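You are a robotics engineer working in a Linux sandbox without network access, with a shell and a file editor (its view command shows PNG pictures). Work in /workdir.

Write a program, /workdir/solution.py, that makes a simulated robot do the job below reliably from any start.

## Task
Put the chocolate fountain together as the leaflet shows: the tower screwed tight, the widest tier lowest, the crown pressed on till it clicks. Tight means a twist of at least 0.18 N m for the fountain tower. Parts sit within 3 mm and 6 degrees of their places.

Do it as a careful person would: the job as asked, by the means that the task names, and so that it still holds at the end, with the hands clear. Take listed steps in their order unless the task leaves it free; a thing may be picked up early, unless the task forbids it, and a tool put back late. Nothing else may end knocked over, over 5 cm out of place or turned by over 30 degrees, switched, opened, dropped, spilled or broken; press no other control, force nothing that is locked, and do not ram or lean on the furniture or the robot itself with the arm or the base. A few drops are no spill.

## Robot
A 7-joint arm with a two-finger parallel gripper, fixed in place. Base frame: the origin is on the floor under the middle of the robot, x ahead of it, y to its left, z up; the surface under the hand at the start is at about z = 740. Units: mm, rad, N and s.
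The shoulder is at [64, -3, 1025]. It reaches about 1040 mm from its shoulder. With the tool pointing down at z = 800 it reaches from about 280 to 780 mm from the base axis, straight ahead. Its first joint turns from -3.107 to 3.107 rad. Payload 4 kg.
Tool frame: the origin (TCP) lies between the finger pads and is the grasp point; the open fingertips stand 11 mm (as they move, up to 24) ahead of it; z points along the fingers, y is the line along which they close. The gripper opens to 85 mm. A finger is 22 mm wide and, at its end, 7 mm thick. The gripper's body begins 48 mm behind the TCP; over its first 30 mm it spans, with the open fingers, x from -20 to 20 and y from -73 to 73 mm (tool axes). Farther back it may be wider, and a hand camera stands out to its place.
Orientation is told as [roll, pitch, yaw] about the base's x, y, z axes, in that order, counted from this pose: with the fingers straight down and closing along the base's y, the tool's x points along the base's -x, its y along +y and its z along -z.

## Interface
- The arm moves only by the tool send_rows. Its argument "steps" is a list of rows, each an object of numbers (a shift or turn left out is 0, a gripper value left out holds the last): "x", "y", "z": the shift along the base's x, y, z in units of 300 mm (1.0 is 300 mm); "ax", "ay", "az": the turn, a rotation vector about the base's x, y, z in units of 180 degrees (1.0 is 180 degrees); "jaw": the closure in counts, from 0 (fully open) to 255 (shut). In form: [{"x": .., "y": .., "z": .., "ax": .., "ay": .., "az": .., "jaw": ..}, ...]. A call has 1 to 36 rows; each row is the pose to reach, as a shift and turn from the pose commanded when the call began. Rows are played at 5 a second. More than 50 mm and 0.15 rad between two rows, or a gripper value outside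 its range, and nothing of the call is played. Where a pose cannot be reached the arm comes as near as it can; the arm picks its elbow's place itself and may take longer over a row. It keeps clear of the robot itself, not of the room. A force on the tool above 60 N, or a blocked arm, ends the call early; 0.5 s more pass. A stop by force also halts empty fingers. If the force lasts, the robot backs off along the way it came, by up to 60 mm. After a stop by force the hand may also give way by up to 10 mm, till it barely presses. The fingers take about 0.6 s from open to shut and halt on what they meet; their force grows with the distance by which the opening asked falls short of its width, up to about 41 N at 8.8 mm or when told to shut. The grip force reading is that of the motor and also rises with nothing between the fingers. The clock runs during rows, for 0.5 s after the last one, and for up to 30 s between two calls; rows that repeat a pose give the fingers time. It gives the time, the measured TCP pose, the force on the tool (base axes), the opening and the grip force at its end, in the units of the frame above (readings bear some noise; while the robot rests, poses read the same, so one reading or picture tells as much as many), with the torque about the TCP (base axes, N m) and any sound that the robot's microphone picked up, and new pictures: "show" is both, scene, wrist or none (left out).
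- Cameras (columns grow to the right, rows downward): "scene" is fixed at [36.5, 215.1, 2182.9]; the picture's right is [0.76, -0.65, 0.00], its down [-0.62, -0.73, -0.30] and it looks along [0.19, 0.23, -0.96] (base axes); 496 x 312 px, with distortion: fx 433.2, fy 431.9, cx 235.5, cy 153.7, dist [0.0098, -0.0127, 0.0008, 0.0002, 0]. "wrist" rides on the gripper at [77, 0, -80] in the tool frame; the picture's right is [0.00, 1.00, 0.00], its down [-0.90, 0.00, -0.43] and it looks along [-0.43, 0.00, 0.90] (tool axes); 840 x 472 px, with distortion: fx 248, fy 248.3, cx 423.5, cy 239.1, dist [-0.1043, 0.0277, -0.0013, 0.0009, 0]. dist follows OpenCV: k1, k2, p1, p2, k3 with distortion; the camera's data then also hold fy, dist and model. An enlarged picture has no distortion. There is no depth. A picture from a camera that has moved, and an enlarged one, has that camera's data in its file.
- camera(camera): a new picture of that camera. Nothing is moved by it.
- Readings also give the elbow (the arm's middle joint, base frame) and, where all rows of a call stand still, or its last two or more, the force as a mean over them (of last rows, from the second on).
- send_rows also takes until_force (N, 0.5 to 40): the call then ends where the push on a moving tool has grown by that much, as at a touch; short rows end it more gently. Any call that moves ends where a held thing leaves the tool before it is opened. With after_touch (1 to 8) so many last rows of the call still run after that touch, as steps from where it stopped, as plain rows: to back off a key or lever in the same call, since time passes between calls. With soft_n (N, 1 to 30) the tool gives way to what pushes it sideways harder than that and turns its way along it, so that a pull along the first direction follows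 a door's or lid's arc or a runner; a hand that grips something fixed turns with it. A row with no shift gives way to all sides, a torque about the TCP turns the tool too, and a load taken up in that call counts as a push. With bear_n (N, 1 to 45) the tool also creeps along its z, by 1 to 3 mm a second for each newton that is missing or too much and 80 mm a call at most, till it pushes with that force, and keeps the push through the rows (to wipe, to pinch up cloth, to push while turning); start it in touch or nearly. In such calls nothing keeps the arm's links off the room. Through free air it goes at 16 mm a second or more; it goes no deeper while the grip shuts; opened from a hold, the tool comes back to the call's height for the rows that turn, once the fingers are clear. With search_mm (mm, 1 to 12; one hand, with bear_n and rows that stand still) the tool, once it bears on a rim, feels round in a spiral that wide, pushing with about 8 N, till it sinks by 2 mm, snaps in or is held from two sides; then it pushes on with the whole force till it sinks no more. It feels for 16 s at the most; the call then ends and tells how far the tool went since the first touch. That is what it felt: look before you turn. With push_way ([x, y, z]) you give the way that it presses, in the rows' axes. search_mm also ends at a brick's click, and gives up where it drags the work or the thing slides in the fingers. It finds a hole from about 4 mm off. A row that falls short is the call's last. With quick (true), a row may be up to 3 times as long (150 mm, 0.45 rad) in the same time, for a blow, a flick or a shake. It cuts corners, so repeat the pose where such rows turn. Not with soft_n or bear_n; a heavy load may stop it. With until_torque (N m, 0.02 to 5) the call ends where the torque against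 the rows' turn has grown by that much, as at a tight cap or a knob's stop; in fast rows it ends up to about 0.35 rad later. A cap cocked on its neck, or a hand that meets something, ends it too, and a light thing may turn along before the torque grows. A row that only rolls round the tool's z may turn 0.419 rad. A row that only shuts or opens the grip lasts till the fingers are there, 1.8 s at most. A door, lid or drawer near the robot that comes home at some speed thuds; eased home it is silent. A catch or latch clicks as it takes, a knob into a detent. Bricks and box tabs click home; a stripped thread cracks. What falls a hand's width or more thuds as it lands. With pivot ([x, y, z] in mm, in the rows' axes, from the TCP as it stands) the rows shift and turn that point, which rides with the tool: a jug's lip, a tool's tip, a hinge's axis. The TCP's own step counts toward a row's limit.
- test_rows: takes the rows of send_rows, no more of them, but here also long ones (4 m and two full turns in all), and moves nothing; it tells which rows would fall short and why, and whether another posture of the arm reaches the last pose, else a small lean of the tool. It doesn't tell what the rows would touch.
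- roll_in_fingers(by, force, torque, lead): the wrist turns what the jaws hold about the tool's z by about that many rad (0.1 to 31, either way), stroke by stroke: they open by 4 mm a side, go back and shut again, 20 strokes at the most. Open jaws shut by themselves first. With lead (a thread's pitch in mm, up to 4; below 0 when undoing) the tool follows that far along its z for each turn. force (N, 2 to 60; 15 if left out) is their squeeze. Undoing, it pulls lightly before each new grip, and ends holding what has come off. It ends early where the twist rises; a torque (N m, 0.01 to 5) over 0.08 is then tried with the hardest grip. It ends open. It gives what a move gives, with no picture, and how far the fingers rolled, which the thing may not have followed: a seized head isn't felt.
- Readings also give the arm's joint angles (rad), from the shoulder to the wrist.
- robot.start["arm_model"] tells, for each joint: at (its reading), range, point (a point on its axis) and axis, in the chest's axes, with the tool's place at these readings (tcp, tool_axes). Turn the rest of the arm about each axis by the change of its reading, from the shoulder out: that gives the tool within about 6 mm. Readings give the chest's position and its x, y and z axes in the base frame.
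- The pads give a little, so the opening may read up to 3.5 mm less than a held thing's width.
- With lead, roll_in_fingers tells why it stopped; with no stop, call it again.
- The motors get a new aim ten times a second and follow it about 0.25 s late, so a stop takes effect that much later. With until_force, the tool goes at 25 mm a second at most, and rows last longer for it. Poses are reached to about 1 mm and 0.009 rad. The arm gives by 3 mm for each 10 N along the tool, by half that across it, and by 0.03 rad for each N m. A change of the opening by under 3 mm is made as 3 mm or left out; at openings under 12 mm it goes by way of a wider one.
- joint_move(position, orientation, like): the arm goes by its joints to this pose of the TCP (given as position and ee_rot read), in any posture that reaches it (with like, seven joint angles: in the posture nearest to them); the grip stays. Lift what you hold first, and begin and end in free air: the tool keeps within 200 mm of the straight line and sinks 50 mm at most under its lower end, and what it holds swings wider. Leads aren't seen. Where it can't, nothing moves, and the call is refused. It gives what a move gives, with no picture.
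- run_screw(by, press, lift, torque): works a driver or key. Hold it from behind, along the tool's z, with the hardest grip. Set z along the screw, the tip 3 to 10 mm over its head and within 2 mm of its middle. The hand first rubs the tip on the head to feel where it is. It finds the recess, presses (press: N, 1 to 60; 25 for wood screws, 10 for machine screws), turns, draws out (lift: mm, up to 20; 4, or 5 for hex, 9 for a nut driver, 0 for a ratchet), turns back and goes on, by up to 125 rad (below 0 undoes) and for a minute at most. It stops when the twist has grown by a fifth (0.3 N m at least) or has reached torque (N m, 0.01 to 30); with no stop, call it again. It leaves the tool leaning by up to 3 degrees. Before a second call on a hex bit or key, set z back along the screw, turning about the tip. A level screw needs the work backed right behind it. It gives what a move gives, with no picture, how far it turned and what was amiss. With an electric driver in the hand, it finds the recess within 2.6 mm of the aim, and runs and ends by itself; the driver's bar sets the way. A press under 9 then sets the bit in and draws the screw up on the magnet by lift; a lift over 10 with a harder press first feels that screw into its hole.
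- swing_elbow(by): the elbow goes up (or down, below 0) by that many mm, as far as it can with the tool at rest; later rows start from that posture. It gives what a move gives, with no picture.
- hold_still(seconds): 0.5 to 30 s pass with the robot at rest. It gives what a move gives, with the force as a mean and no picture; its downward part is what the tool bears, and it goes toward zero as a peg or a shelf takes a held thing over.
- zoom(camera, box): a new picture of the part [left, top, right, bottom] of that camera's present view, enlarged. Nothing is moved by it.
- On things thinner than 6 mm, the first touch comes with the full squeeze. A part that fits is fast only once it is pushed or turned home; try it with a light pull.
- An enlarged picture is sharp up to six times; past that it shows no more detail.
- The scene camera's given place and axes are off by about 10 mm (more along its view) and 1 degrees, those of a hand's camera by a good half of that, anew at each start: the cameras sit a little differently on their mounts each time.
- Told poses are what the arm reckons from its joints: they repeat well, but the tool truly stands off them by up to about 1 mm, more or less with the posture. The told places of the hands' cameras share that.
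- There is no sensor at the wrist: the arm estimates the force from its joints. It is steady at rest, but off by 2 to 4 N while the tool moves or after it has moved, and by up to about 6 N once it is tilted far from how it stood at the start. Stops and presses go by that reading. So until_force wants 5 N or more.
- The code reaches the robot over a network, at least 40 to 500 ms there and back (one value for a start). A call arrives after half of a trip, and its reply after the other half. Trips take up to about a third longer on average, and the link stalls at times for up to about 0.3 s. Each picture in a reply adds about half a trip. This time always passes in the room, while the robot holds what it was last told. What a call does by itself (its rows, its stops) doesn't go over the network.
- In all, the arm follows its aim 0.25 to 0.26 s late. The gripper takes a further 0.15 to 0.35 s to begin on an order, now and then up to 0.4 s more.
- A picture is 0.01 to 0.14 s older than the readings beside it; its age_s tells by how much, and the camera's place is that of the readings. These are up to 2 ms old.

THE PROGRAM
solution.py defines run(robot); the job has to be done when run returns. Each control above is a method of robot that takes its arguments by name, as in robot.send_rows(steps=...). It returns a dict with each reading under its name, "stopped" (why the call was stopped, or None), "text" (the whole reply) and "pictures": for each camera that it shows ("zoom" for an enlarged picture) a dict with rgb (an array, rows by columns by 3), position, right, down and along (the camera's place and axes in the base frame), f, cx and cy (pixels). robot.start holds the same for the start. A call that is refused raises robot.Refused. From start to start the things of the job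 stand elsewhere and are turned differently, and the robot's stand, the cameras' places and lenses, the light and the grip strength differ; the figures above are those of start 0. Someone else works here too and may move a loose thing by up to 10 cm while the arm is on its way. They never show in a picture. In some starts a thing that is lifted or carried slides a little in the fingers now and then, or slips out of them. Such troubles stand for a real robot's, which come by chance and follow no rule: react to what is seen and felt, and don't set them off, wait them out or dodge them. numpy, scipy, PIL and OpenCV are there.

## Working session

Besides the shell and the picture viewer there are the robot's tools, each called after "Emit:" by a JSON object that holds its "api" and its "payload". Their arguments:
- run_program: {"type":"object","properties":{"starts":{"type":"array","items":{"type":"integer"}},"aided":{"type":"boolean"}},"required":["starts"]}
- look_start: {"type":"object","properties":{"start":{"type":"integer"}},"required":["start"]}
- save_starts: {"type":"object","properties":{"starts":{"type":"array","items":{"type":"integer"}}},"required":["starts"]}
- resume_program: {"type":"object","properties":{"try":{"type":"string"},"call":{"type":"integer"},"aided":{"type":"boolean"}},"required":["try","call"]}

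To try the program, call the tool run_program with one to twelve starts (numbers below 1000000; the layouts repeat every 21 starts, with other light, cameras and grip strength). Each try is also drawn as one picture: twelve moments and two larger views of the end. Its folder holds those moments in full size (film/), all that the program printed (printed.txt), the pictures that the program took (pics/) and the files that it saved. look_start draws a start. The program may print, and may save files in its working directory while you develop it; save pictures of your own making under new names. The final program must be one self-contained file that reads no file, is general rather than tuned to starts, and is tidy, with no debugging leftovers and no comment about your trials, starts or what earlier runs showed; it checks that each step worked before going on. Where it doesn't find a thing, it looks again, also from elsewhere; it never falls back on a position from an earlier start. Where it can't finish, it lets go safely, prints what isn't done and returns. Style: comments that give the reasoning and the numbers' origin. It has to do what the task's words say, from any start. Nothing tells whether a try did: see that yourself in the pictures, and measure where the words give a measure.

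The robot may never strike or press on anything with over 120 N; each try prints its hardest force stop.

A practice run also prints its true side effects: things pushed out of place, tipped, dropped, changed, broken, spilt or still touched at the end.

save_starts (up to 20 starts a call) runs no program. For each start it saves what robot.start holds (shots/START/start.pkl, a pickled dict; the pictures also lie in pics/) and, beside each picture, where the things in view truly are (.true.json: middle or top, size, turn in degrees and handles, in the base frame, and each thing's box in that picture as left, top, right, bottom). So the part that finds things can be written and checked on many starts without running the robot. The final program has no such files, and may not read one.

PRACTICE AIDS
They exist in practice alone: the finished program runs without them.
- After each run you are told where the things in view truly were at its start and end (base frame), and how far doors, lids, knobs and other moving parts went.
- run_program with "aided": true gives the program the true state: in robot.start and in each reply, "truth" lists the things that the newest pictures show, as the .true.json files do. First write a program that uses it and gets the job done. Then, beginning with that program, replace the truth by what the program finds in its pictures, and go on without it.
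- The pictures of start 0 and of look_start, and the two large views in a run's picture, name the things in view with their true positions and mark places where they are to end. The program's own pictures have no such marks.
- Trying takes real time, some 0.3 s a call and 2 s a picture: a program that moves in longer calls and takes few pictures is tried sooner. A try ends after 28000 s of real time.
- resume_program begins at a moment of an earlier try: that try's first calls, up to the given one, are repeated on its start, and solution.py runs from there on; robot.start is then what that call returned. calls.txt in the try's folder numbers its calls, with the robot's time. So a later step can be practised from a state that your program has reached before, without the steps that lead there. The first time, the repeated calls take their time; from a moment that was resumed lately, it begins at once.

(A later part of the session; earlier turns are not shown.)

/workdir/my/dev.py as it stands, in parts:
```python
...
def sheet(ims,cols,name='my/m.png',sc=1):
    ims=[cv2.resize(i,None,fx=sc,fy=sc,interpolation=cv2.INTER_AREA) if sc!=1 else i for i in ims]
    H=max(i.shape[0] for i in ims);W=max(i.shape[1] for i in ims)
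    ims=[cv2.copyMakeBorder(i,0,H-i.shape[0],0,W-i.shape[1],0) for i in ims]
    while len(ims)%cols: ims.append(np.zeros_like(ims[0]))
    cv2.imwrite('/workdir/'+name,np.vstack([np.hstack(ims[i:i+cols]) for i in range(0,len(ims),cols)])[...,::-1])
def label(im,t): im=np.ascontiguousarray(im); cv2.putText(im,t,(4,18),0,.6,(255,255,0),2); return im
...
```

```bash
cd /workdir && ls . src my runs && cat src/10_shapes.py
```

```text
.:
my
pics
runs
shots
solution.py
src
start0

my:
__pycache__
base.py
cal0.pkl
dev.py
exp.py
geo.py
hand.py
kin_test.py
m.png
m2.png
mont.py
montage0.py
ov00.png
ov01.png
ov02.png
ov03.png
ov04.png
ov05.png
ov06.png
ov07.png
ov08.png
ov09.png
ov10.png
ov11.png
ov12.png
ov13.png
ov14.png
ov15.png
ov16.png
ov17.png
ov18.png
ov19.png
ov20.png
ov21.png
ov22.png
ov23.png
ov24.png
ov25.png
ov26.png
ov27.png
ov28.png
ov29.png
ov30.png
ov31.png
ov32.png
ov33.png
ov34.png
ov35.png
ov36.png
ov37.png
ov38.png
ov39.png
ov40.png
rect.py
scenes0.png
scenes1.png
t1.py
truths.py

runs:
002_start1
003_start0
004_start0
005_start0
006_start1
006_start2
007_start0
008_start0
009_start0
010_start0
011_start0
012_start0
013_start1
013_start2
013_start4

src:
10_shapes.py
20_vision.py
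40_arm.py
"""Puts the chocolate fountain together in the leaflet's order.

Every part is a body of revolution, so one model does for all of them: its cross-section.
The wrist camera finds a part by fitting that model to the edges in enlarged pictures, and a
planner picks a grip and a way that keep the hand clear of all else.  Each part is looked at
just before it is gripped, measured again in the fingers, and checked in its seat.
Units are mm, rad and N; places are in the base frame unless a name says otherwise.
"""
import itertools
from collections import namedtuple

import cv2
import numpy as np
from scipy.optimize import least_squares, linear_sum_assignment
from scipy.spatial.transform import Rotation

UP = np.array([0.0, 0.0, 1.0])
TABLE_Z = 740.0                     # told with the task
BOARD_Z = TABLE_Z + 12.0            # the parts are laid out on a board 800 x 340 x 12
BOARD_HALF = np.array([400.0, 170.0])


class Trouble(Exception):
    """A step went wrong in a way that a fresh look and another try may mend."""


def unit(v):
    v = np.asarray(v, float)
    return v / np.maximum(np.linalg.norm(v, axis=-1, keepdims=True), 1e-12)


def turn(rotvec):
    return Rotation.from_rotvec(rotvec).as_matrix()


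def angle(a, b):
    return float(np.arccos(np.clip(np.dot(a, b), -1, 1)))


def heading(azimuth):
    return np.stack([np.cos(azimuth), np.sin(azimuth), np.zeros_like(azimuth)], -1)


def turn_onto(a, b):
    """The least turn that takes direction a to direction b."""
    n = np.cross(a, b)
    return turn(angle(a, b) * (unit(n) if np.linalg.norm(n) > 1e-9 else across(a)[0]))


def across(axis):
    """Two unit vectors square to the axis and to each other."""
    e = unit(np.cross(axis, [1.0, 0, 0] if abs(axis[0]) < 0.9 else [0, 1.0, 0]))
    return e, np.cross(axis, e)


# ------------------------------------------------------------------------------- the parts

class Shape:
    """A body of revolution.  section: its (radius, height) corners, outside upward;
    rims: the corners that show as sharp circles; walls: the sides that show an outline."""

    def __init__(self, name, colour, section, rims, walls):
        self.name, self.colour = name, colour
        self.section = np.array(section, float)
        self.rims, self.walls = rims, walls
        self.radius, self.height = self.section.max(0)
        self.size = np.hypot(self.radius, self.height / 2)
        # Signed distance to the section on a 1 mm grid, for clearances.
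        r, z = np.meshgrid(np.arange(0, self.radius + 61), np.arange(-60, self.height + 61), indexing='ij')
        p = np.stack([r, z], -1)[:, :, None]
        a, d = self.section, np.roll(self.section, -1, 0) - self.section
        t = np.clip(((p - a) * d).sum(-1) / (d * d).sum(-1), 0, 1)
        gaps = np.linalg.norm(p - a - t[..., None] * d, axis=-1)
        gaps[..., (a[:, 0] == 0) & (d[:, 0] == 0)] = np.inf       # the axis is no surface
        s = (p[..., 1] + 1e-3 - a[:, 1]) / np.where(d[:, 1] == 0, 1e-9, d[:, 1])
        inside = ((s > 0) & (s <= 1) & (a[:, 0] + s * d[:, 0] > p[..., 0] + 1e-3)).sum(-1) % 2
        self.field = (gaps.min(-1) * (1 - 2 * inside)).astype(np.float32)


def tier_shape(name, radius, height):
    """A domed skirt under a collar; the bore and the collar are alike on all tiers."""
    neck = height - 14.5
    return Shape(name, 'steel',
                 [(radius, 0), (0.55 * radius + 11, 0.62 * neck), (22.2, neck), (22.2, height), (18.7, height),
                  (17.5, height - 1.3), (17.5, height - 17.3), (21, height - 18), (radius - 2.5, 0)],
                 rims=[0, 2, 3, 5, 6], walls=[2])


# The sections were measured in enlarged pictures of the parts, to about 0.3 mm.
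MOTOR = Shape('motor', 'red',
              [(77.7, 0), (77.4, 12.3), (67.8, 77.7), (64, 82), (12, 82), (12, 105.2), (10, 108), (0, 108), (0, 0)],
              rims=[0, 1, 2, 5, 6], walls=[1, 4])
BOWL = Shape('bowl', 'steel', [(65.8, 0), (92, 40.5), (90, 42), (64, 3.2), (12.5, 3.2), (12.5, 0)],
             rims=[1, 2, 4, 5], walls=[0])
RING = Shape('sealing ring', 'blue', [(24, 0), (24, 6), (14, 6), (12.5, 4.8), (12.5, 1.2), (14, 0)],
             rims=[0, 1, 3, 4], walls=[])
TOWER = Shape('tower', 'steel',
              [(23, 0), (21, 40), (16.8, 40), (16.8, 190), (15.5, 193), (13.6, 193), (13.6, 0)],
              rims=[0, 1, 2, 4, 5, 6], walls=[0, 2])
AUGER = Shape('auger', 'white',
              [(5, 0), (11, 8), (11, 160), (5, 163), (7, 168), (7, 201), (6, 202), (0, 202), (0, 0)],
              rims=[5], walls=[1, 4])
SLEEVE = Shape('spacer sleeve', 'brown', [(21, 0), (21, 22), (17.5, 22), (17.5, 0)], rims=[0, 1, 2, 3], walls=[0])
CROWN = Shape('crown', 'red',
              [(21.4, 0), (21.4, 12), (29, 28), (26, 28), (13.5, 12.2), (16.8, 12), (16.8, 1.3), (18, 0)],
              rims=[0, 2, 3, 4, 6], walls=[0, 1])
TIERS = [tier_shape('widest tier', 68, 36), tier_shape('wide tier', 57, 34),
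         tier_shape('narrow tier', 46, 32), tier_shape('narrowest tier', 35, 30)]


class Body(namedtuple('Body', 'shape foot axis')):
    """A shape at a place: foot is the middle of its lower end, axis points to its upper end."""

    def at(self, height):
        return self.foot + height * self.axis

    @property
    def middle(self):
        return self.at(self.shape.height / 2)

    @property
    def top(self):
        return self.at(self.shape.height)

    def moved(self, p, R):
        """From the tool's frame to the base frame, with the tool at (p, R)."""
        return Body(self.shape, p + R @ self.foot, R @ self.axis)

    def seen_from(self, p, R):
        """From the base frame to the frame of a tool at (p, R)."""
        return Body(self.shape, (self.foot - p) @ R, self.axis @ R)

    def lowest(self):
        r, z = self.shape.section.T
        return self.foot[2] + (z * self.axis[2] - r * np.hypot(*self.axis[:2])).min()

    def distance(self, points):
        """Signed distance from the points to the surface, told up to 60 mm."""
        d = points - self.foot
        z = d @ self.axis
        r = np.sqrt(np.maximum((d * d).sum(-1) - z * z, 0))
        field = self.shape.field
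        return field[np.minimum(r + 0.5, len(field) - 1).astype(int),
                     np.clip(z + 60.5, 0, field.shape[1] - 1).astype(int)]

    def skin(self, spacing=9.0):
        """Points that cover the surface."""
        e, f = across(self.axis)
        points = []
        for a, b in zip(self.shape.section, np.roll(self.shape.section, -1, 0)):
            for r, z in np.linspace(a, b, int(np.linalg.norm(b - a) / spacing) + 1, endpoint=False):
                t = np.linspace(0, 2 * np.pi, int(2 * np.pi * r / spacing) + 1, endpoint=False)
                points.append(self.at(z) + r * (np.outer(np.cos(t), e) + np.outer(np.sin(t), f)))
        return np.vstack(points)

    def hides(self, points, eye):
        """Which points have this body between them and the eye: rays against its cones."""
        o, d = points - self.foot, unit(eye - points)
        oz, dz = (o @ self.axis)[:, None], (d @ self.axis)[:, None]
        r0, z0 = self.shape.section.T
        dr, dh = (np.roll(self.shape.section, -1, 0) - self.shape.section).T
        dh = np.where(dh == 0, 1e-3, dh)
        m, n = r0 + dr / dh * (oz - z0), dr / dh * dz
        a = 1 - dz * dz - n * n
        b = (o * d).sum(1)[:, None] - oz * dz - m * n
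        disc = b * b - a * ((o * o).sum(1)[:, None] - oz * oz - m * m)
        hit = np.zeros(a.shape, bool)
        for sign in (-1, 1):
            t = (sign * np.sqrt(np.maximum(disc, 0)) - b) / np.where(np.abs(a) < 1e-12, 1e-12, a)
            part = (oz + t * dz - z0) / dh
            hit |= (disc > 1e-6) & (t > 1.0) & (part >= 0) & (part <= 1)
        return hit.any(1)

    def outline(self, eye, count=48):
        """The edges that face the eye: points, their tangents and which edge each is on."""
        section, d = self.shape.section, eye - self.foot
        eye_z = d @ self.axis
        eye_r = np.linalg.norm(d - eye_z * self.axis)
        e = unit(d - eye_z * self.axis) if eye_r > 1e-6 else across(self.axis)[0]
        f = np.cross(self.axis, e)
        spacing = 2 * np.pi * max(self.shape.radius, self.shape.height / 4) / count
        points, tangents, lifts, labels = [], [], [], []
        for i in self.shape.rims:
            r, z = section[i]
            t = np.linspace(0, 2 * np.pi, max(int(2 * np.pi * r / spacing), count // 2), endpoint=False)
            out = np.outer(np.cos(t), e) + np.outer(np.sin(t), f)
            points.append(self.at(z) + r * out)
            tangents.append(np.cross(self.axis, out))
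            lifts.append(0 * out)
            labels += [i] * len(t)
        for i in self.shape.walls:
            (r0, z0), (r1, z1) = section[i], section[i + 1]
            cos = (r0 + (r1 - r0) / (z1 - z0) * (eye_z - z0)) / max(eye_r, 1e-6)
            if abs(cos) > 0.97:
                continue
            n = max(int((z1 - z0) / spacing), 3)
            s = (np.arange(n)[:, None] + 0.5) / n
            for sign in (-1, 1):
                out = cos * e + sign * np.sqrt(1 - cos * cos) * f
                a, b = self.at(z0) + r0 * out, self.at(z1) + r1 * out
                points.append(a + s * (b - a))
                tangents.append(np.tile(unit(b - a), (n, 1)))
                lifts.append(np.tile(0.05 * out, (n, 1)))      # lest a wall hide its own outline
                labels += [100 + i] * n
        points, tangents, lifts = np.vstack(points), np.vstack(tangents), np.vstack(lifts)
        seen = ~self.hides(points + lifts, eye)
        return points[seen], tangents[seen], np.array(labels)[seen]


# -------------------------------------------------------------------------------- the hand

CAMERA_AT = np.array([77.0, 0.0, -80.0])                       # told with the task
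CAMERA_AXES = unit([[0, 1, 0], [-0.902, 0, -0.432], [-0.432, 0, 0.902]])   # right, down, along


def tip_ahead(gap):
    """The fingertips swing on 57 mm links: 11 mm ahead of the TCP when open, 24 when shut."""
    return 11 + 0.93 * (np.sqrt(57.2 ** 2 - (gap / 2 - 4.9) ** 2) - 43.1)


def finger_boxes(gap):
    """(low, high) corners in the tool frame of what the wrist camera sees of the hand."""
    tip, y = tip_ahead(gap), gap / 2
    boxes = [([-20, -42, -100], [20, 42, -48])]
    for x, y0, y1, z0, z1 in ((11, y, y + 7.5, tip - 38, tip), (11, y, y + 12.5, tip - 45, tip - 6),
                              (20, y - 3, y + 33, tip - 62, tip - 37)):
        boxes += [([-x, y0, z0], [x, y1, z1]), ([-x, -y1, z0], [x, -y0, z1])]
    return np.array(boxes, float)
```

```bash
cd /workdir && cat src/20_vision.py && cat src/40_arm.py
```

```text
# ------------------------------------------------------------------- pictures and fitting

class View:
    """An enlarged picture (these have no distortion).  For the wrist camera it also holds the
    tool's pose and the mount's error: shift (3), turn (3) in tool axes, and focal scale."""

    def __init__(self, picture, tool=None, gap=85.0, mount=None):
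        self.rgb, self.tool, self.gap = picture['rgb'], tool, gap
        self.told_eye = np.array(picture['position'], float)
        self.told_axes = Rotation.from_matrix([picture[k] for k in ('right', 'down', 'along')]).as_matrix()
        self.told_f = picture['f']
        self.centre = np.array([picture['cx'], picture['cy']])
        self.mount = np.zeros(7) if mount is None else mount
        # Logarithms make an edge count alike in light and in shade.
        self.log = cv2.GaussianBlur(np.log(self.rgb.astype(np.float32) + 24), (0, 0), 1.0)
        self.edge_cache = {}

    @property
    def eye(self):
        return self.told_eye if self.tool is None else self.told_eye + self.tool[1] @ self.mount[:3]

    @property
    def axes(self):
        return self.told_axes if self.tool is None else self.told_axes @ turn(self.tool[1] @ self.mount[3:6]).T

    @property
    def f(self):
        return self.told_f * (1 + self.mount[6])

    def pixel(self, points):
        c = (points - self.eye) @ self.axes.T
        return self.centre + self.f * c[..., :2] / np.maximum(c[..., 2:], 1.0)

    def ray(self, pixel):
        xy = (np.asarray(pixel, float) - self.centre) / self.f
        return unit(np.concatenate([xy, np.ones_like(xy[..., :1])], -1) @ self.axes)

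    def on_level(self, pixel, z):
        ray = self.ray(pixel)
        return self.eye + ray * (z - self.eye[2]) / np.minimum(ray[..., 2:], -0.05)

    def scale(self, point):
        """Pixels per mm at that point."""
        return self.f / max((point - self.eye) @ self.axes[2], 30.0)

    def shows(self, points, border=4):
        """Which points are inside the picture and not behind the fingers."""
        uv = self.pixel(points)
        seen = ((uv > border) & (uv < np.array(self.rgb.shape[1::-1]) - 1 - border)).all(-1)
        seen &= (points - self.eye) @ self.axes[2] > 20
        if self.tool is not None:
            p, R = self.tool
            eye, d = (self.eye - p) @ R, (points - self.eye) @ R
            boxes = finger_boxes(self.gap) + np.array([[-1.5], [1.5]])
            t = (boxes - eye)[None] / np.where(np.abs(d) < 1e-9, 1e-9, d)[:, None, None]
            near, far = t.min(2).max(-1), t.max(2).min(-1)
            seen &= ~((near < far) & (near < 1) & (far > 0)).any(1)
        return seen

    def edges_of(self, body, others=(), count=48):
        """The body's edges in this picture: points, pixels, normals and edge labels."""
        points, tangents, labels = body.outline(self.eye, count)
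        seen = self.shows(points)
        for other in others:
            seen &= ~other.hides(points, self.eye)
        points, tangents = points[seen], tangents[seen]
        uv = self.pixel(points)
        t = unit(self.pixel(points + 0.1 * tangents) - uv)
        return points, uv, t[:, ::-1] * [-1, 1], labels[seen]

    def find_steps(self, uv, normals, reach):
        """Offset and strength of the best colour step along each normal, within reach pixels."""
        s = np.arange(-reach - 1, reach + 2)
        line = uv[:, None] + normals[:, None] * s[:, None]
        aside = normals[:, None, ::-1] * [-1, 1]
        colour = sum(cv2.remap(self.log, (line + k * aside).astype(np.float32), None, cv2.INTER_LINEAR,
                               borderMode=cv2.BORDER_REPLICATE) for k in (-2, 0, 2)) / 3
        step = np.linalg.norm(colour[:, 2:] - colour[:, :-2], axis=2)
        a, b, c = step[:, :-2], step[:, 1:-1], step[:, 2:]
        merit = np.sqrt(b) * ((b >= a) & (b >= c)) * np.exp(-0.5 * (s[2:-2] / (0.6 * reach)) ** 2)
        i, j = np.arange(len(uv)), merit.argmax(1)
        a, b, c = a[i, j], b[i, j], c[i, j]
        offset = s[2:-2][j] + np.clip(0.5 * (a - c) / np.minimum(a - 2 * b + c, -1e-6), -1, 1)
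        return offset, np.where(merit[i, j] > 0, b, 0)

    def edge_maps(self, shrink):
        """For eight directions: how much more the colour changes across than along."""
        if shrink not in self.edge_cache:
            small = cv2.resize(self.log, None, fx=1 / shrink, fy=1 / shrink, interpolation=cv2.INTER_AREA)
            gx, gy = cv2.Sobel(small, -1, 1, 0) / 4, cv2.Sobel(small, -1, 0, 1) / 4
            rise = [np.linalg.norm(gx * np.cos(t) + gy * np.sin(t), axis=2) for t in np.arange(8) * np.pi / 8]
            maps = [np.maximum(rise[k] - rise[(k + 4) % 8], 0) for k in range(8)]
            self.edge_cache[shrink] = np.array([cv2.GaussianBlur(m / (m + 0.15), (0, 0), 0.7) for m in maps],
                                               np.float32)
        return self.edge_cache[shrink]


def slide(body, view, reach, others=(), level=True):
    """Shifts the body by up to reach mm to where its edges match the picture best; it keeps its
    height if level, else its distance.  Gives the match (0..1) and the shifted body."""
    scale = view.scale(body.middle)
    shrink = int(np.clip(round(scale * max(0.8, body.shape.size / 70)), 1, 8))
    maps = view.edge_maps(shrink)
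    _, uv, normals, _ = view.edges_of(body, others)
    if len(uv) < 12:
        return 0.0, body
    n = int(reach * scale / shrink) + 1
    bins = np.round(np.arctan2(normals[:, 1], normals[:, 0]) * 8 / np.pi).astype(int) % 8
    total = np.zeros((2 * n + 1, 2 * n + 1), np.float32)
    for (x, y), k in zip(np.round((uv + 0.5) / shrink - 0.5).astype(int), bins):
        x0, y0 = max(x - n, 0), max(y - n, 0)
        patch = maps[k, y0:y + n + 1, x0:x + n + 1]
        total[y0 - y + n:y0 - y + n + patch.shape[0], x0 - x + n:x0 - x + n + patch.shape[1]] += patch
    y, x = np.unravel_index(total.argmax(), total.shape)
    pixel = view.pixel(body.middle) + shrink * np.array([x - n, y - n])
    middle = (view.on_level(pixel, body.middle[2]) if level
              else view.eye + view.ray(pixel) * np.linalg.norm(body.middle - view.eye))
    return float(total.max()) / len(uv), body._replace(foot=body.foot + middle - body.middle)


POSE_JITTER = 0.4     # mm; poses are told to about 1 mm at worst
Fit = namedtuple('Fit', 'body match weight')   # match: share of edges found; weight: 6 x 6 information


def fit(body, views, others=(), slack=(30.0, 30.0, 30.0), lean=0.5, axes=np.eye(3), reach=3.0):
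    """Draws the body's edges onto those in the views by Gauss-Newton steps.  It may leave its
    place by about slack (mm, along the columns of axes) and its axis by about lean (rad)."""
    start = body
    prior = np.zeros((6, 6))
    prior[:3, :3] = axes @ np.diag(1 / np.square(slack)) @ axes.T
    prior[3:, 3:] = axes @ np.diag(np.ones(3) / np.square(lean)) @ axes.T
    jitter = [np.zeros(2) for _ in views]      # pixels: the arm's told pose is a little off in each view
    for within in (reach, reach, 0.6 * reach, 0.6 * reach, 0.4 * reach, 1.0, 0.8, 0.8, 0.8):
        weight, pull, found, follow = np.zeros((6, 6)), np.zeros(6), [], {}
        for k, view in enumerate(views):
            points, uv, normals, _ = view.edges_of(body, others, 72)
            if len(uv) < 8:
                continue
            scale = view.scale(body.middle)
            pixels = max(int(within * scale), 2) + 1
            offset, strength = view.find_steps(uv + jitter[k], normals, pixels)
            c = (points - view.eye) @ view.axes.T
            grad = view.f / c[:, 2:] * np.c_[normals, -(normals * c[:, :2]).sum(1) / c[:, 2]] @ view.axes
            J = np.c_[grad, np.cross(points - body.middle, grad)]
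            # An edge point is good to about a pixel, and neighbours share their errors.
            w = 0.3 * strength / (strength + 0.1) / (1 + (offset / (0.3 * pixels)) ** 2) / max(1, scale / 4) ** 2
            weight += J.T @ (J * w[:, None])
            pull += J.T @ (w * offset)
            if len(views) > 1:
                stiff = 1 / (POSE_JITTER * scale) ** 2
                mixed = J.T @ (normals * w[:, None])
                give = np.linalg.inv(normals.T @ (normals * w[:, None]) + stiff * np.eye(2))
                own = normals.T @ (w * offset) - stiff * jitter[k]
                weight -= mixed @ give @ mixed.T
                pull -= mixed @ give @ own
                follow[k] = give @ own, give @ mixed.T
            tolerance = max(1.0, 0.4 * scale)
            found.append(np.clip(strength / 0.06 - 0.3, 0, 1) * np.exp(-0.5 * (offset / tolerance) ** 2))
        if not found:
            return Fit(start, 0.0, weight)
        drift = np.r_[body.middle - start.middle, np.cross(start.axis, body.axis)]
        spin = np.r_[0, 0, 0, body.axis]                        # turning about the axis shows nothing
        step = np.linalg.solve(weight + prior + 1e9 * np.outer(spin, spin), pull - prior @ drift)
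        for k, (own, shared) in follow.items():
            jitter[k] += own - shared @ step
        axis = turn(step[3:]) @ body.axis
        body = Body(body.shape, body.middle + step[:3] - axis * body.shape.height / 2, axis)
    return Fit(body, float(np.concatenate(found).mean()), weight)


# --------------------------------------------------------------------------------- the arm

REST = np.diag([-1.0, 1.0, -1.0])      # the tool's axes at roll = pitch = yaw = 0
WRIST_BACK = 310.0                     # from the TCP to the sixth joint, as in the arm's model


def tool_axes(z, x):
    """Tool orientations with the fingers along z and the camera as far as may be toward x."""
    z = unit(z)
    y = unit(np.cross(z, x))
    return np.stack([np.cross(y, z), y, z], -1)


def leaning(azimuth, tilt):
    """The fingers lean from straight down toward the azimuth; the camera is on the upper side."""
    out = heading(azimuth)
    return tool_axes(out * np.sin(tilt) - UP * np.cos(tilt), out * np.cos(tilt) + UP * np.sin(tilt))


def pad_points(gap):
    """The corners and edges of the finger pads, in the tool frame."""
    tip = tip_ahead(gap)
    return np.array([(x, side * (gap / 2 + y), tip - z) for x in (-11, 0, 11) for side in (-1, 1)
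                     for y, z in ((0, 0), (7.5, 0), (0, 12), (12.5, 7), (12.5, 20), (0, 26), (12.5, 33))])


def hand_balls(gap):
    """Balls (x, y, z, radius) in the tool frame that cover the hand behind the pads.  Read off
    pictures of the hand from two sides, with the fingers open, half shut and shut."""
    tip, y = tip_ahead(gap), gap / 2
    knuckle, elbow = np.array([y + 24, tip - 47]), np.array([57 + gap / 14, -62 - gap / 4])
    balls = []
    for side in (-1, 1):
        for a, b, xs, r in (([y + 7, tip - 42], knuckle, (-6, 6), 8), (knuckle, elbow, (-6, 6), 8),
                            ([y + 7, tip - 45], [13, -78], (-13, 13), 7)):
            balls += [(x, side * b_y, b_z, r) for x in xs for b_y, b_z in np.linspace(a, b, 4)]
        balls += [(x, side * 14, -56, 8) for x in (-12, 0, 12)] + [(0, side * 14, -70, 21), (0, side * 30, -86, 21)]
    balls += [(x, 0, -56, 8) for x in (-12, 0, 12)]
    balls += [(27 * np.cos(t), 27 * np.sin(t), -110, 13) for t in np.arange(8) * np.pi / 4]
    balls += [(0, 0, -z, 40) for z in range(130, 250, 28)] + [(0, 0, -272, 50), (0, 0, -WRIST_BACK, 66)]
    balls += [(-43, 0, -93, 17), (-43, 0, -108, 17)]                        # cable box
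    balls += [(79, 0, -98, 19), (62, 0, -104, 10), (48, 0, -110, 10)]       # camera and its stalk
    balls += [(x, y, -152, 18) for x in (42, 62) for y in (-34, -11, 11, 34)]   # the wrist's own housing
    return np.array(balls, float)


def placed(points, p, R):
    """Tool-frame points in the base frame, for one pose or many."""
    return p[..., None, :] + points @ np.swapaxes(R, -1, -2)


class Arm:
    """The robot's readings, kinematics and plain moves."""

    def __init__(self, robot):
        self.robot = robot
        model, chest = robot.start['arm_model'], np.array(robot.start['chest position'])
        self.zero, self.points, self.axes = np.array(model['at']), model['point'] + chest, unit(model['axis'])
        self.tcp, self.tool = model['tcp'] + chest, Rotation.from_matrix(np.transpose(model['tool_axes'])).as_matrix()
        self.limits = np.array(model['range'])
        upright = self.forward(np.zeros(7))[2][0]
        self.shoulder = np.r_[upright[0, :2], upright[1, 2]]
        self.upper, self.fore = upright[3, 2] - upright[1, 2], upright[5, 2] - upright[3, 2]
        self.mount = np.zeros(7)
        self.note(robot.start)

    def note(self, reply):
        self.reply = reply
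        self.p = np.array(reply['position'], float)
        self.R = Rotation.from_euler('xyz', reply['ee_rot']).as_matrix() @ REST
        self.q, self.gap = np.array(reply['joint angles']), reply['finger_gap']
        return reply

    def forward(self, q):
        """TCP, tool axes and joint places for rows of joint angles."""
        q = np.atleast_2d(q)
        R, shift, joints = np.eye(3)[None], np.zeros((len(q), 3)), []
        for i in range(7):
            joints.append(R @ self.points[i] + shift)
            R = R @ turn(np.outer(q[:, i] - self.zero[i], self.axes[i]))
            shift = joints[-1] - R @ self.points[i]
        return R @ self.tcp + shift, R @ self.tool, np.stack(joints, 1)

    def postures(self, p, R):
        """The two elbow-up postures (wrist bent either way) for each pose, and what each costs:
        more near a joint's stop or a singularity, where the arm would swing its elbow out."""
        wrist = p - WRIST_BACK * R[..., 2] - self.shoulder
        reach, out = np.linalg.norm(wrist, axis=-1), np.hypot(wrist[..., 0], wrist[..., 1])
        q4 = np.arccos(np.clip((reach ** 2 - self.upper ** 2 - self.fore ** 2) / (2 * self.upper * self.fore), -1, 1))
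        q2 = np.arctan2(out, wrist[..., 2]) - np.arctan2(self.fore * np.sin(q4), self.upper + self.fore * np.cos(q4))
        q1 = np.arctan2(wrist[..., 1], wrist[..., 0])
        forearm = Rotation.from_euler('ZY', np.c_[q1.ravel(), (q2 + q4).ravel()]).as_matrix().reshape(R.shape)
        W = np.swapaxes(forearm, -1, -2) @ R * [-1, -1, 1]
        q = np.stack([np.stack([q1, q2, 0 * q1, q4, -np.arctan2(s * W[..., 1, 2], s * W[..., 0, 2]),
                                s * np.arccos(np.clip(W[..., 2, 2], -1, 1)),
                                -np.arctan2(s * W[..., 2, 1], -s * W[..., 2, 0])], -1) for s in (1, -1)])
        room = np.minimum(q - self.limits[:, 0], self.limits[:, 1] - q).min(-1)
        cost = (8 * np.maximum(0.3 - room, 0) + 8 * np.maximum(0.45 - np.abs(q[..., 5]), 0)
                + 8 * np.maximum(0.55 - q4, 0) + 0.02 * np.maximum(260 - out, 0))
        return q, np.where((room > 0.07) & (q4 > 0.25) & (out > 170), cost, np.inf)

    def link_balls(self, q):
        """Balls that cover the upper arm's end, the elbow and the forearm."""
        joints = self.forward(q)[2]
        shoulder, elbow, wrist = joints[:, 1], joints[:, 3], joints[:, 5]
        centres = [0.3 * shoulder + 0.7 * elbow, elbow] + [elbow + s * (wrist - elbow) for s in (0.25, 0.5, 0.75)]
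        return np.stack(centres, 1), np.array([60.0, 80, 58, 52, 52])

    def rows(self, poses, gap=None, **options):
        """Plays poses (p, R) as rows.  Rows count from the pose last commanded, which differs from
        the measured one only by the arm's sag; so counting from the measured pose cancels that."""
        steps = []
        for p, R in poses:
            values = np.r_[(p - self.p) / 300, Rotation.from_matrix(R @ self.R.T).as_rotvec() / np.pi]
            steps.append(dict(zip(('x', 'y', 'z', 'ax', 'ay', 'az'), values.tolist())))
            if gap is not None:
                steps[-1]['jaw'] = int(np.clip(round((85 - gap) / 0.335), 0, 255))   # 0.335 mm a count
        return self.note(self.robot.send_rows(steps=steps, **options))

    def line(self, p, R=None, stride=30.0, **options):
        """Goes straight to a pose, stride mm to a row; tells whether the call was stopped."""
        R = self.R if R is None else R
        spin = Rotation.from_matrix(R @ self.R.T).as_rotvec()
        n = int(min(max(np.linalg.norm(p - self.p) / stride, np.linalg.norm(spin) / 0.1), 35)) + 1
        poses = [(self.p + s * (p - self.p), turn(s * spin) @ self.R) for s in np.arange(1, n + 1) / n]
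        return bool(self.rows(poses, **options)['stopped'])

    def set_gap(self, gap):
        self.rows([(self.p, self.R)], gap=gap)

    def swing(self, q, pose=None):
        """Goes to a posture along the straight line in joint space, which the planner has checked;
        in short legs, so that the arm keeps to it.  pose: where the TCP is to end exactly."""
        legs = np.linspace(self.q, q, int(np.abs(q - self.q).max() / 1.0) + 2)
        for start, end in zip(legs, legs[1:]):
            ps, Rs, _ = self.forward(np.linspace(start, end, 33)[1:])
            p, R = pose if pose is not None and np.allclose(end, q) else (ps[-1], Rs[-1])
            try:
                self.note(self.robot.joint_move(position=p.tolist(), like=end.tolist(),
                                                orientation=Rotation.from_matrix(R @ REST).as_euler('xyz').tolist()))
            except self.robot.Refused:
                print('REFUSED', start, end, ps[0], ps[-1])  # DEV
                self.rows(list(zip(ps[:-1], Rs[:-1])) + [(p, R)])
            if self.reply['stopped'] or np.linalg.norm(self.p - p) > 25:
                raise Trouble('the arm fell short on its way: %s' % self.reply['stopped'])

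    def look(self, points=None, margin=10.0):
        """An enlarged wrist picture that takes in the points; without any, the whole view."""
        box = [0, 0, 840, 472]
        if points is not None:
            # The told lens: f = 248 px and barrel distortion; the box is given in its picture.
            c = ((points - self.p) @ self.R - CAMERA_AT - self.mount[:3]) @ CAMERA_AXES.T
            xy = np.clip(c[:, :2] / np.maximum(c[:, 2:], 20), [-1.9, -1.1], [1.9, 1.1])
            r2 = np.minimum((xy * xy).sum(1, keepdims=True), 3)
            uv = [423.5, 239.1] + 248 * xy * (1 - 0.1043 * r2 + 0.0277 * r2 * r2)
            half = (uv.max(0) - uv.min(0)) / 2 + 248 * margin / max(c[:, 2].mean(), 50)
            half = np.array([420, 236]) * np.clip((half / [420, 236]).max(), 1 / 6, 1)
            middle = np.clip((uv.max(0) + uv.min(0)) / 2, half, [840, 472] - half)
            box = np.round(np.r_[middle - half, middle + half]).astype(int).tolist()
        picture = self.robot.zoom(camera='wrist', box=box)['pictures']['zoom']
        return View(picture, (self.p, self.R), self.gap, self.mount)
```

```bash
cd /workdir && cat solution.py && cat my/dev.py && cat my/truths.py && cat my/mont.py
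```

```text
exec(open('/workdir/my/dev.py').read())
def run(robot):
    t00=time.time()
    a=Arm(robot); out={}
    def keep(n,v): v.edge_cache={}; out[n]=dict(pic=dict(rgb=v.rgb,position=v.told_eye,right=v.told_axes[0],down=v.told_axes[1],along=v.told_axes[2],f=v.told_f,cx=v.centre[0],cy=v.centre[1]),tool=v.tool,gap=v.gap)
    T={t['name']:t for t in robot.start['truth']}
    B=T['fountain bowl']; y=np.radians(B['yaw']); u=heading(y); v=heading(y+np.pi/2)
    o=np.array(B['centre'])+291*u-63*v; o[2]=752
    keep('start',a.look()); out['scene']=robot.start['pictures']['scene']
    c=np.array(T['fountain motor']['centre']) if 'fountain motor' in T else o
    az=np.arctan2(c[1],c[0]-60)
    p=a.shoulder+heading(az)*380; p[2]=1110
    a.line(p,stride=40)
    def go(p,R):
        q,cost=a.postures(p,R); k=np.argmin(cost+.3*np.abs(q-a.q).sum(1))
        if not np.isfinite(cost[k]): print('no',p); return False
        a.swing(q[k],(p,R)); return True
    def cam(eye,azi,tilt): R=leaning(azi,tilt); return go(eye-R@CAMERA_AT,R)
    cam(a.shoulder+heading(az)*460+UP*280,az,.55); keep('over',a.look())
    for k,du in enumerate((215,-215)):
        eye=o+du*u-70*v+UP*440
        if not cam(eye,y+np.pi/2+.0,.6): continue
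        for j,dd in enumerate((-110,110)):
            P=np.array([o+(du+dd+i*150)*u+jv*v for i in(-1,1) for jv in(-190,230)])
        P=np.array([o+(du+i*260)*u+jv*v for i in(-1,1) for jv in(-190,230)])
        keep('survey%d'%k,a.look(P,0))
    M=Body(MOTOR,c-UP*(c[2]-752),UP)
    for k,(da,tilt,dist,ox,oy) in enumerate(((0,.45,330,0,0),(-.8,.8,330,.35,-.3),(.5,.75,380,-.4,-.2),(1.3,.15,300,.3,0),(-1.4,.2,270,-.3,-.35))):
        R=leaning(az+da,tilt); ray=R@unit(np.array([ox,oy,1])@CAMERA_AXES); eye=M.at(80)-dist*ray
        if go(eye-R@CAMERA_AT,R): keep('cal%d'%k,a.look(M.skin(30),18))
    r=robot.camera(camera='scene'); r2=robot.camera(camera='wrist')
    out['truth']=r['truth']+[t for t in r2['truth'] if t not in r['truth']]; out['truth0']=robot.start['truth']; out['board']=(o,y)
    pickle.dump(out,open('views.pkl','wb')); print('real %.0f'%(time.time()-t00))
# development helpers: loads the sources and draws overlays
import glob,pickle,sys,os,time
for _f in sorted(glob.glob('/workdir/src/*.py')): exec(compile(open(_f).read(),_f,'exec'))
np.set_printoptions(precision=2,suppress=True,linewidth=170)
def draw(view,bodies,others=(),crop=None,col=(0,255,0),im=None):
    im=view.rgb.copy() if im is None else im
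    for b in bodies:
        _,uv,_,_=view.edges_of(b,[o for o in list(bodies)+list(others) if o is not b],96)
        for q in uv: cv2.circle(im,tuple(np.round(q*16).astype(int)),10,col,-1,cv2.LINE_AA,4)
    return im
def sheet(ims,cols,name='my/m.png',sc=1):
    ims=[cv2.resize(i,None,fx=sc,fy=sc,interpolation=cv2.INTER_AREA) if sc!=1 else i for i in ims]
    H=max(i.shape[0] for i in ims);W=max(i.shape[1] for i in ims)
    ims=[cv2.copyMakeBorder(i,0,H-i.shape[0],0,W-i.shape[1],0) for i in ims]
    while len(ims)%cols: ims.append(np.zeros_like(ims[0]))
    cv2.imwrite('/workdir/'+name,np.vstack([np.hstack(ims[i:i+cols]) for i in range(0,len(ims),cols)])[...,::-1])
def label(im,t): im=np.ascontiguousarray(im); cv2.putText(im,t,(4,18),0,.6,(255,255,0),2); return im
def show(b): return '%s foot %s tilt %.1f az %.0f'%(b.shape.name,b.foot.round(1),np.degrees(angle(b.axis,UP)),np.degrees(np.arctan2(b.axis[1],b.axis[0])))
def edge_stats(body,views,others=(),reach=2):
    out={}
    for v in views:
        P,uv,n,lab=v.edges_of(body,others,96)
        if len(uv)<3: continue
        off,st=v.find_steps(uv,n,max(3,int(reach*v.scale(body.middle))))
        d=P-body.foot; rad=unit(d-np.outer(d@body.axis,body.axis))
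        G=np.c_[((v.pixel(P+.1*rad)-uv)*n).sum(1),((v.pixel(P+.1*body.axis)-uv)*n).sum(1)]*10
        for l in set(lab): out.setdefault(l,[]).append(np.c_[G,off,st][lab==l])
    for l in sorted(out):
        A=np.vstack(out[l]); x=np.zeros(2)
        for _ in range(20):
            r=A[:,2]-A[:,:2]@x; w=np.minimum(A[:,3],.2)/(1+(r/1.0)**2); x=np.linalg.solve(A[:,:2].T@(A[:,:2]*w[:,None])+1e-2*np.eye(2),A[:,:2].T@(w*A[:,2]))
        print('   edge',l,body.shape.section[l%100],'-> ',body.shape.section[l%100]+x,'n',len(A),'inl %.2f'%np.mean((abs(r)<1.2)&(A[:,3]>.03)),'str %.2f'%np.median(A[:,3]))
SHAPES={'fountain motor':MOTOR,'fountain bowl':BOWL,'sealing ring':RING,'spiral auger':AUGER,'spacer sleeve':SLEEVE,'fountain tower':TOWER,'fountain crown':CROWN,**{t.name:t for t in TIERS}}
MOUNT0=np.array([8.1,4.45,-5.3,*np.radians([-.11,.28,.1]),-.0026])
def view_of(z,gap=85,mount=MOUNT0):
    R=np.c_[z['right'],z['down'],z['along']]@CAMERA_AXES; R=Rotation.from_matrix(R).as_matrix()
    return View(z,(np.array(z['position'])-R@CAMERA_AT,R),gap,mount)
import json,numpy as np
for s in range(20):
    T={}
    a=json.load(open(f'shots/{s}/pics/000_scene.true.json'))['things']
    b=json.load(open(f'shots/{s}/pics/000_wrist.true.json'))['things']
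    th=a+[t for t in b if not any(t['name']==u['name'] and t['centre']==u['centre'] for u in a)]
    B=[t for t in th if t['name']=='fountain bowl'][0]
    y=np.radians(B['yaw']);R=np.array([[np.cos(y),np.sin(y)],[-np.sin(y),np.cos(y)]])
    o=np.array(B['centre'][:2])-R.T@np.array([-291,63])
    print('start',s,'origin',o.round(),B['yaw'],'base uv',(R@-o).round(), [t['centre'] for t in th if t['name']=='fountain board'])
    out=[]
    for t in th:
        if t['name'] in('fountain board',): continue
        p=R@(np.array(t['centre'][:2])-o)
        n=t['name'].replace('fountain ','').replace(' tier','').replace('spacer ','').replace('spiral ','').replace('sealing ','')
        out.append('%s(%.0f,%.0f,z%.0f r%.0f%s)'%(n,p[0],p[1],t['foot_top_z'][0],np.hypot(*t['centre'][:2]),(' yaw%.0f t%s'%((t['yaw']-B['yaw']+180)%360-180,t['tilt']) if t['tilt'] or n=='motor' else '')))
    print('   ',' '.join(out))
    if s==0: sz={t['name']:t['size'] for t in th}
    for t in th:
        if t['size']!=sz.get(t['name']): print('SIZE',t)
import sys,cv2,numpy as np,os
# usage: mont.py out cols scale rot files...
out,cols,sc,rot=sys.argv[1],int(sys.argv[2]),float(sys.argv[3]),int(sys.argv[4])
ims=[]
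for f in sys.argv[5:]:
    im=cv2.imread(f)
    if rot: im=im[::-1,::-1].copy()
    im=cv2.resize(im,None,fx=sc,fy=sc,interpolation=cv2.INTER_AREA)
    cv2.putText(im,os.path.basename(f)[:-4],(3,14),0,0.5,(0,255,255),1)
    ims.append(im)
H=max(i.shape[0] for i in ims);W=max(i.shape[1] for i in ims)
ims=[cv2.copyMakeBorder(i,0,H-i.shape[0],0,W-i.shape[1],0) for i in ims]
while len(ims)%cols: ims.append(np.zeros_like(ims[0]))
cv2.imwrite(out,np.vstack([np.hstack(ims[i:i+cols]) for i in range(0,len(ims),cols)]))
```

```bash
cd /workdir && cat > my/t2.py <<'E'
exec(open('/workdir/my/dev.py').read())
ims=[]
for s in (1,2,4):
    D=pickle.load(open(f'runs/013_start{s}/views.pkl','rb'))
    print(s,[k for k in D])
    for k in ('over','survey0','survey1'):
        if k in D: ims.append(label(D[k]['pic']['rgb'].copy(),f'{s} {k}'))
sheet(ims,3,sc=.75)
D=pickle.load(open(f'runs/013_start1/views.pkl','rb'))
for t in D['truth0'][:3]: print(t)
E
python my/t2.py
```

```text
1 ['start', 'scene', 'over', 'survey0', 'survey1', 'cal0', 'cal1', 'cal2', 'cal3', 'cal4', 'truth', 'truth0', 'board']
2 ['start', 'scene', 'over', 'survey0', 'survey1', 'cal0', 'cal1', 'cal2', 'cal3', 'cal4', 'truth', 'truth0', 'board']
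4 ['start', 'scene', 'over', 'survey0', 'survey1', 'cal0', 'cal1', 'cal2', 'cal3', 'cal4', 'truth', 'truth0', 'board']
{'name': 'fountain motor', 'centre': [220.0, 472.0, 806.0], 'size': [156.0, 156.0, 108.0], 'yaw': 143.0, 'tilt': 0, 'foot_top_z': [752.0, 860.0]}
{'name': 'fountain bowl', 'centre': [125.0, 779.0, 773.0], 'size': [184.0, 184.0, 42.0], 'yaw': -45.0, 'tilt': 0, 'foot_top_z': [752.0, 794.0]}
{'name': 'sealing ring', 'centre': [273.0, 708.0, 763.0], 'size': [48.0, 48.0, 6.0], 'yaw': -45.0, 'tilt': 0, 'foot_top_z': [760.0, 766.0]}
```

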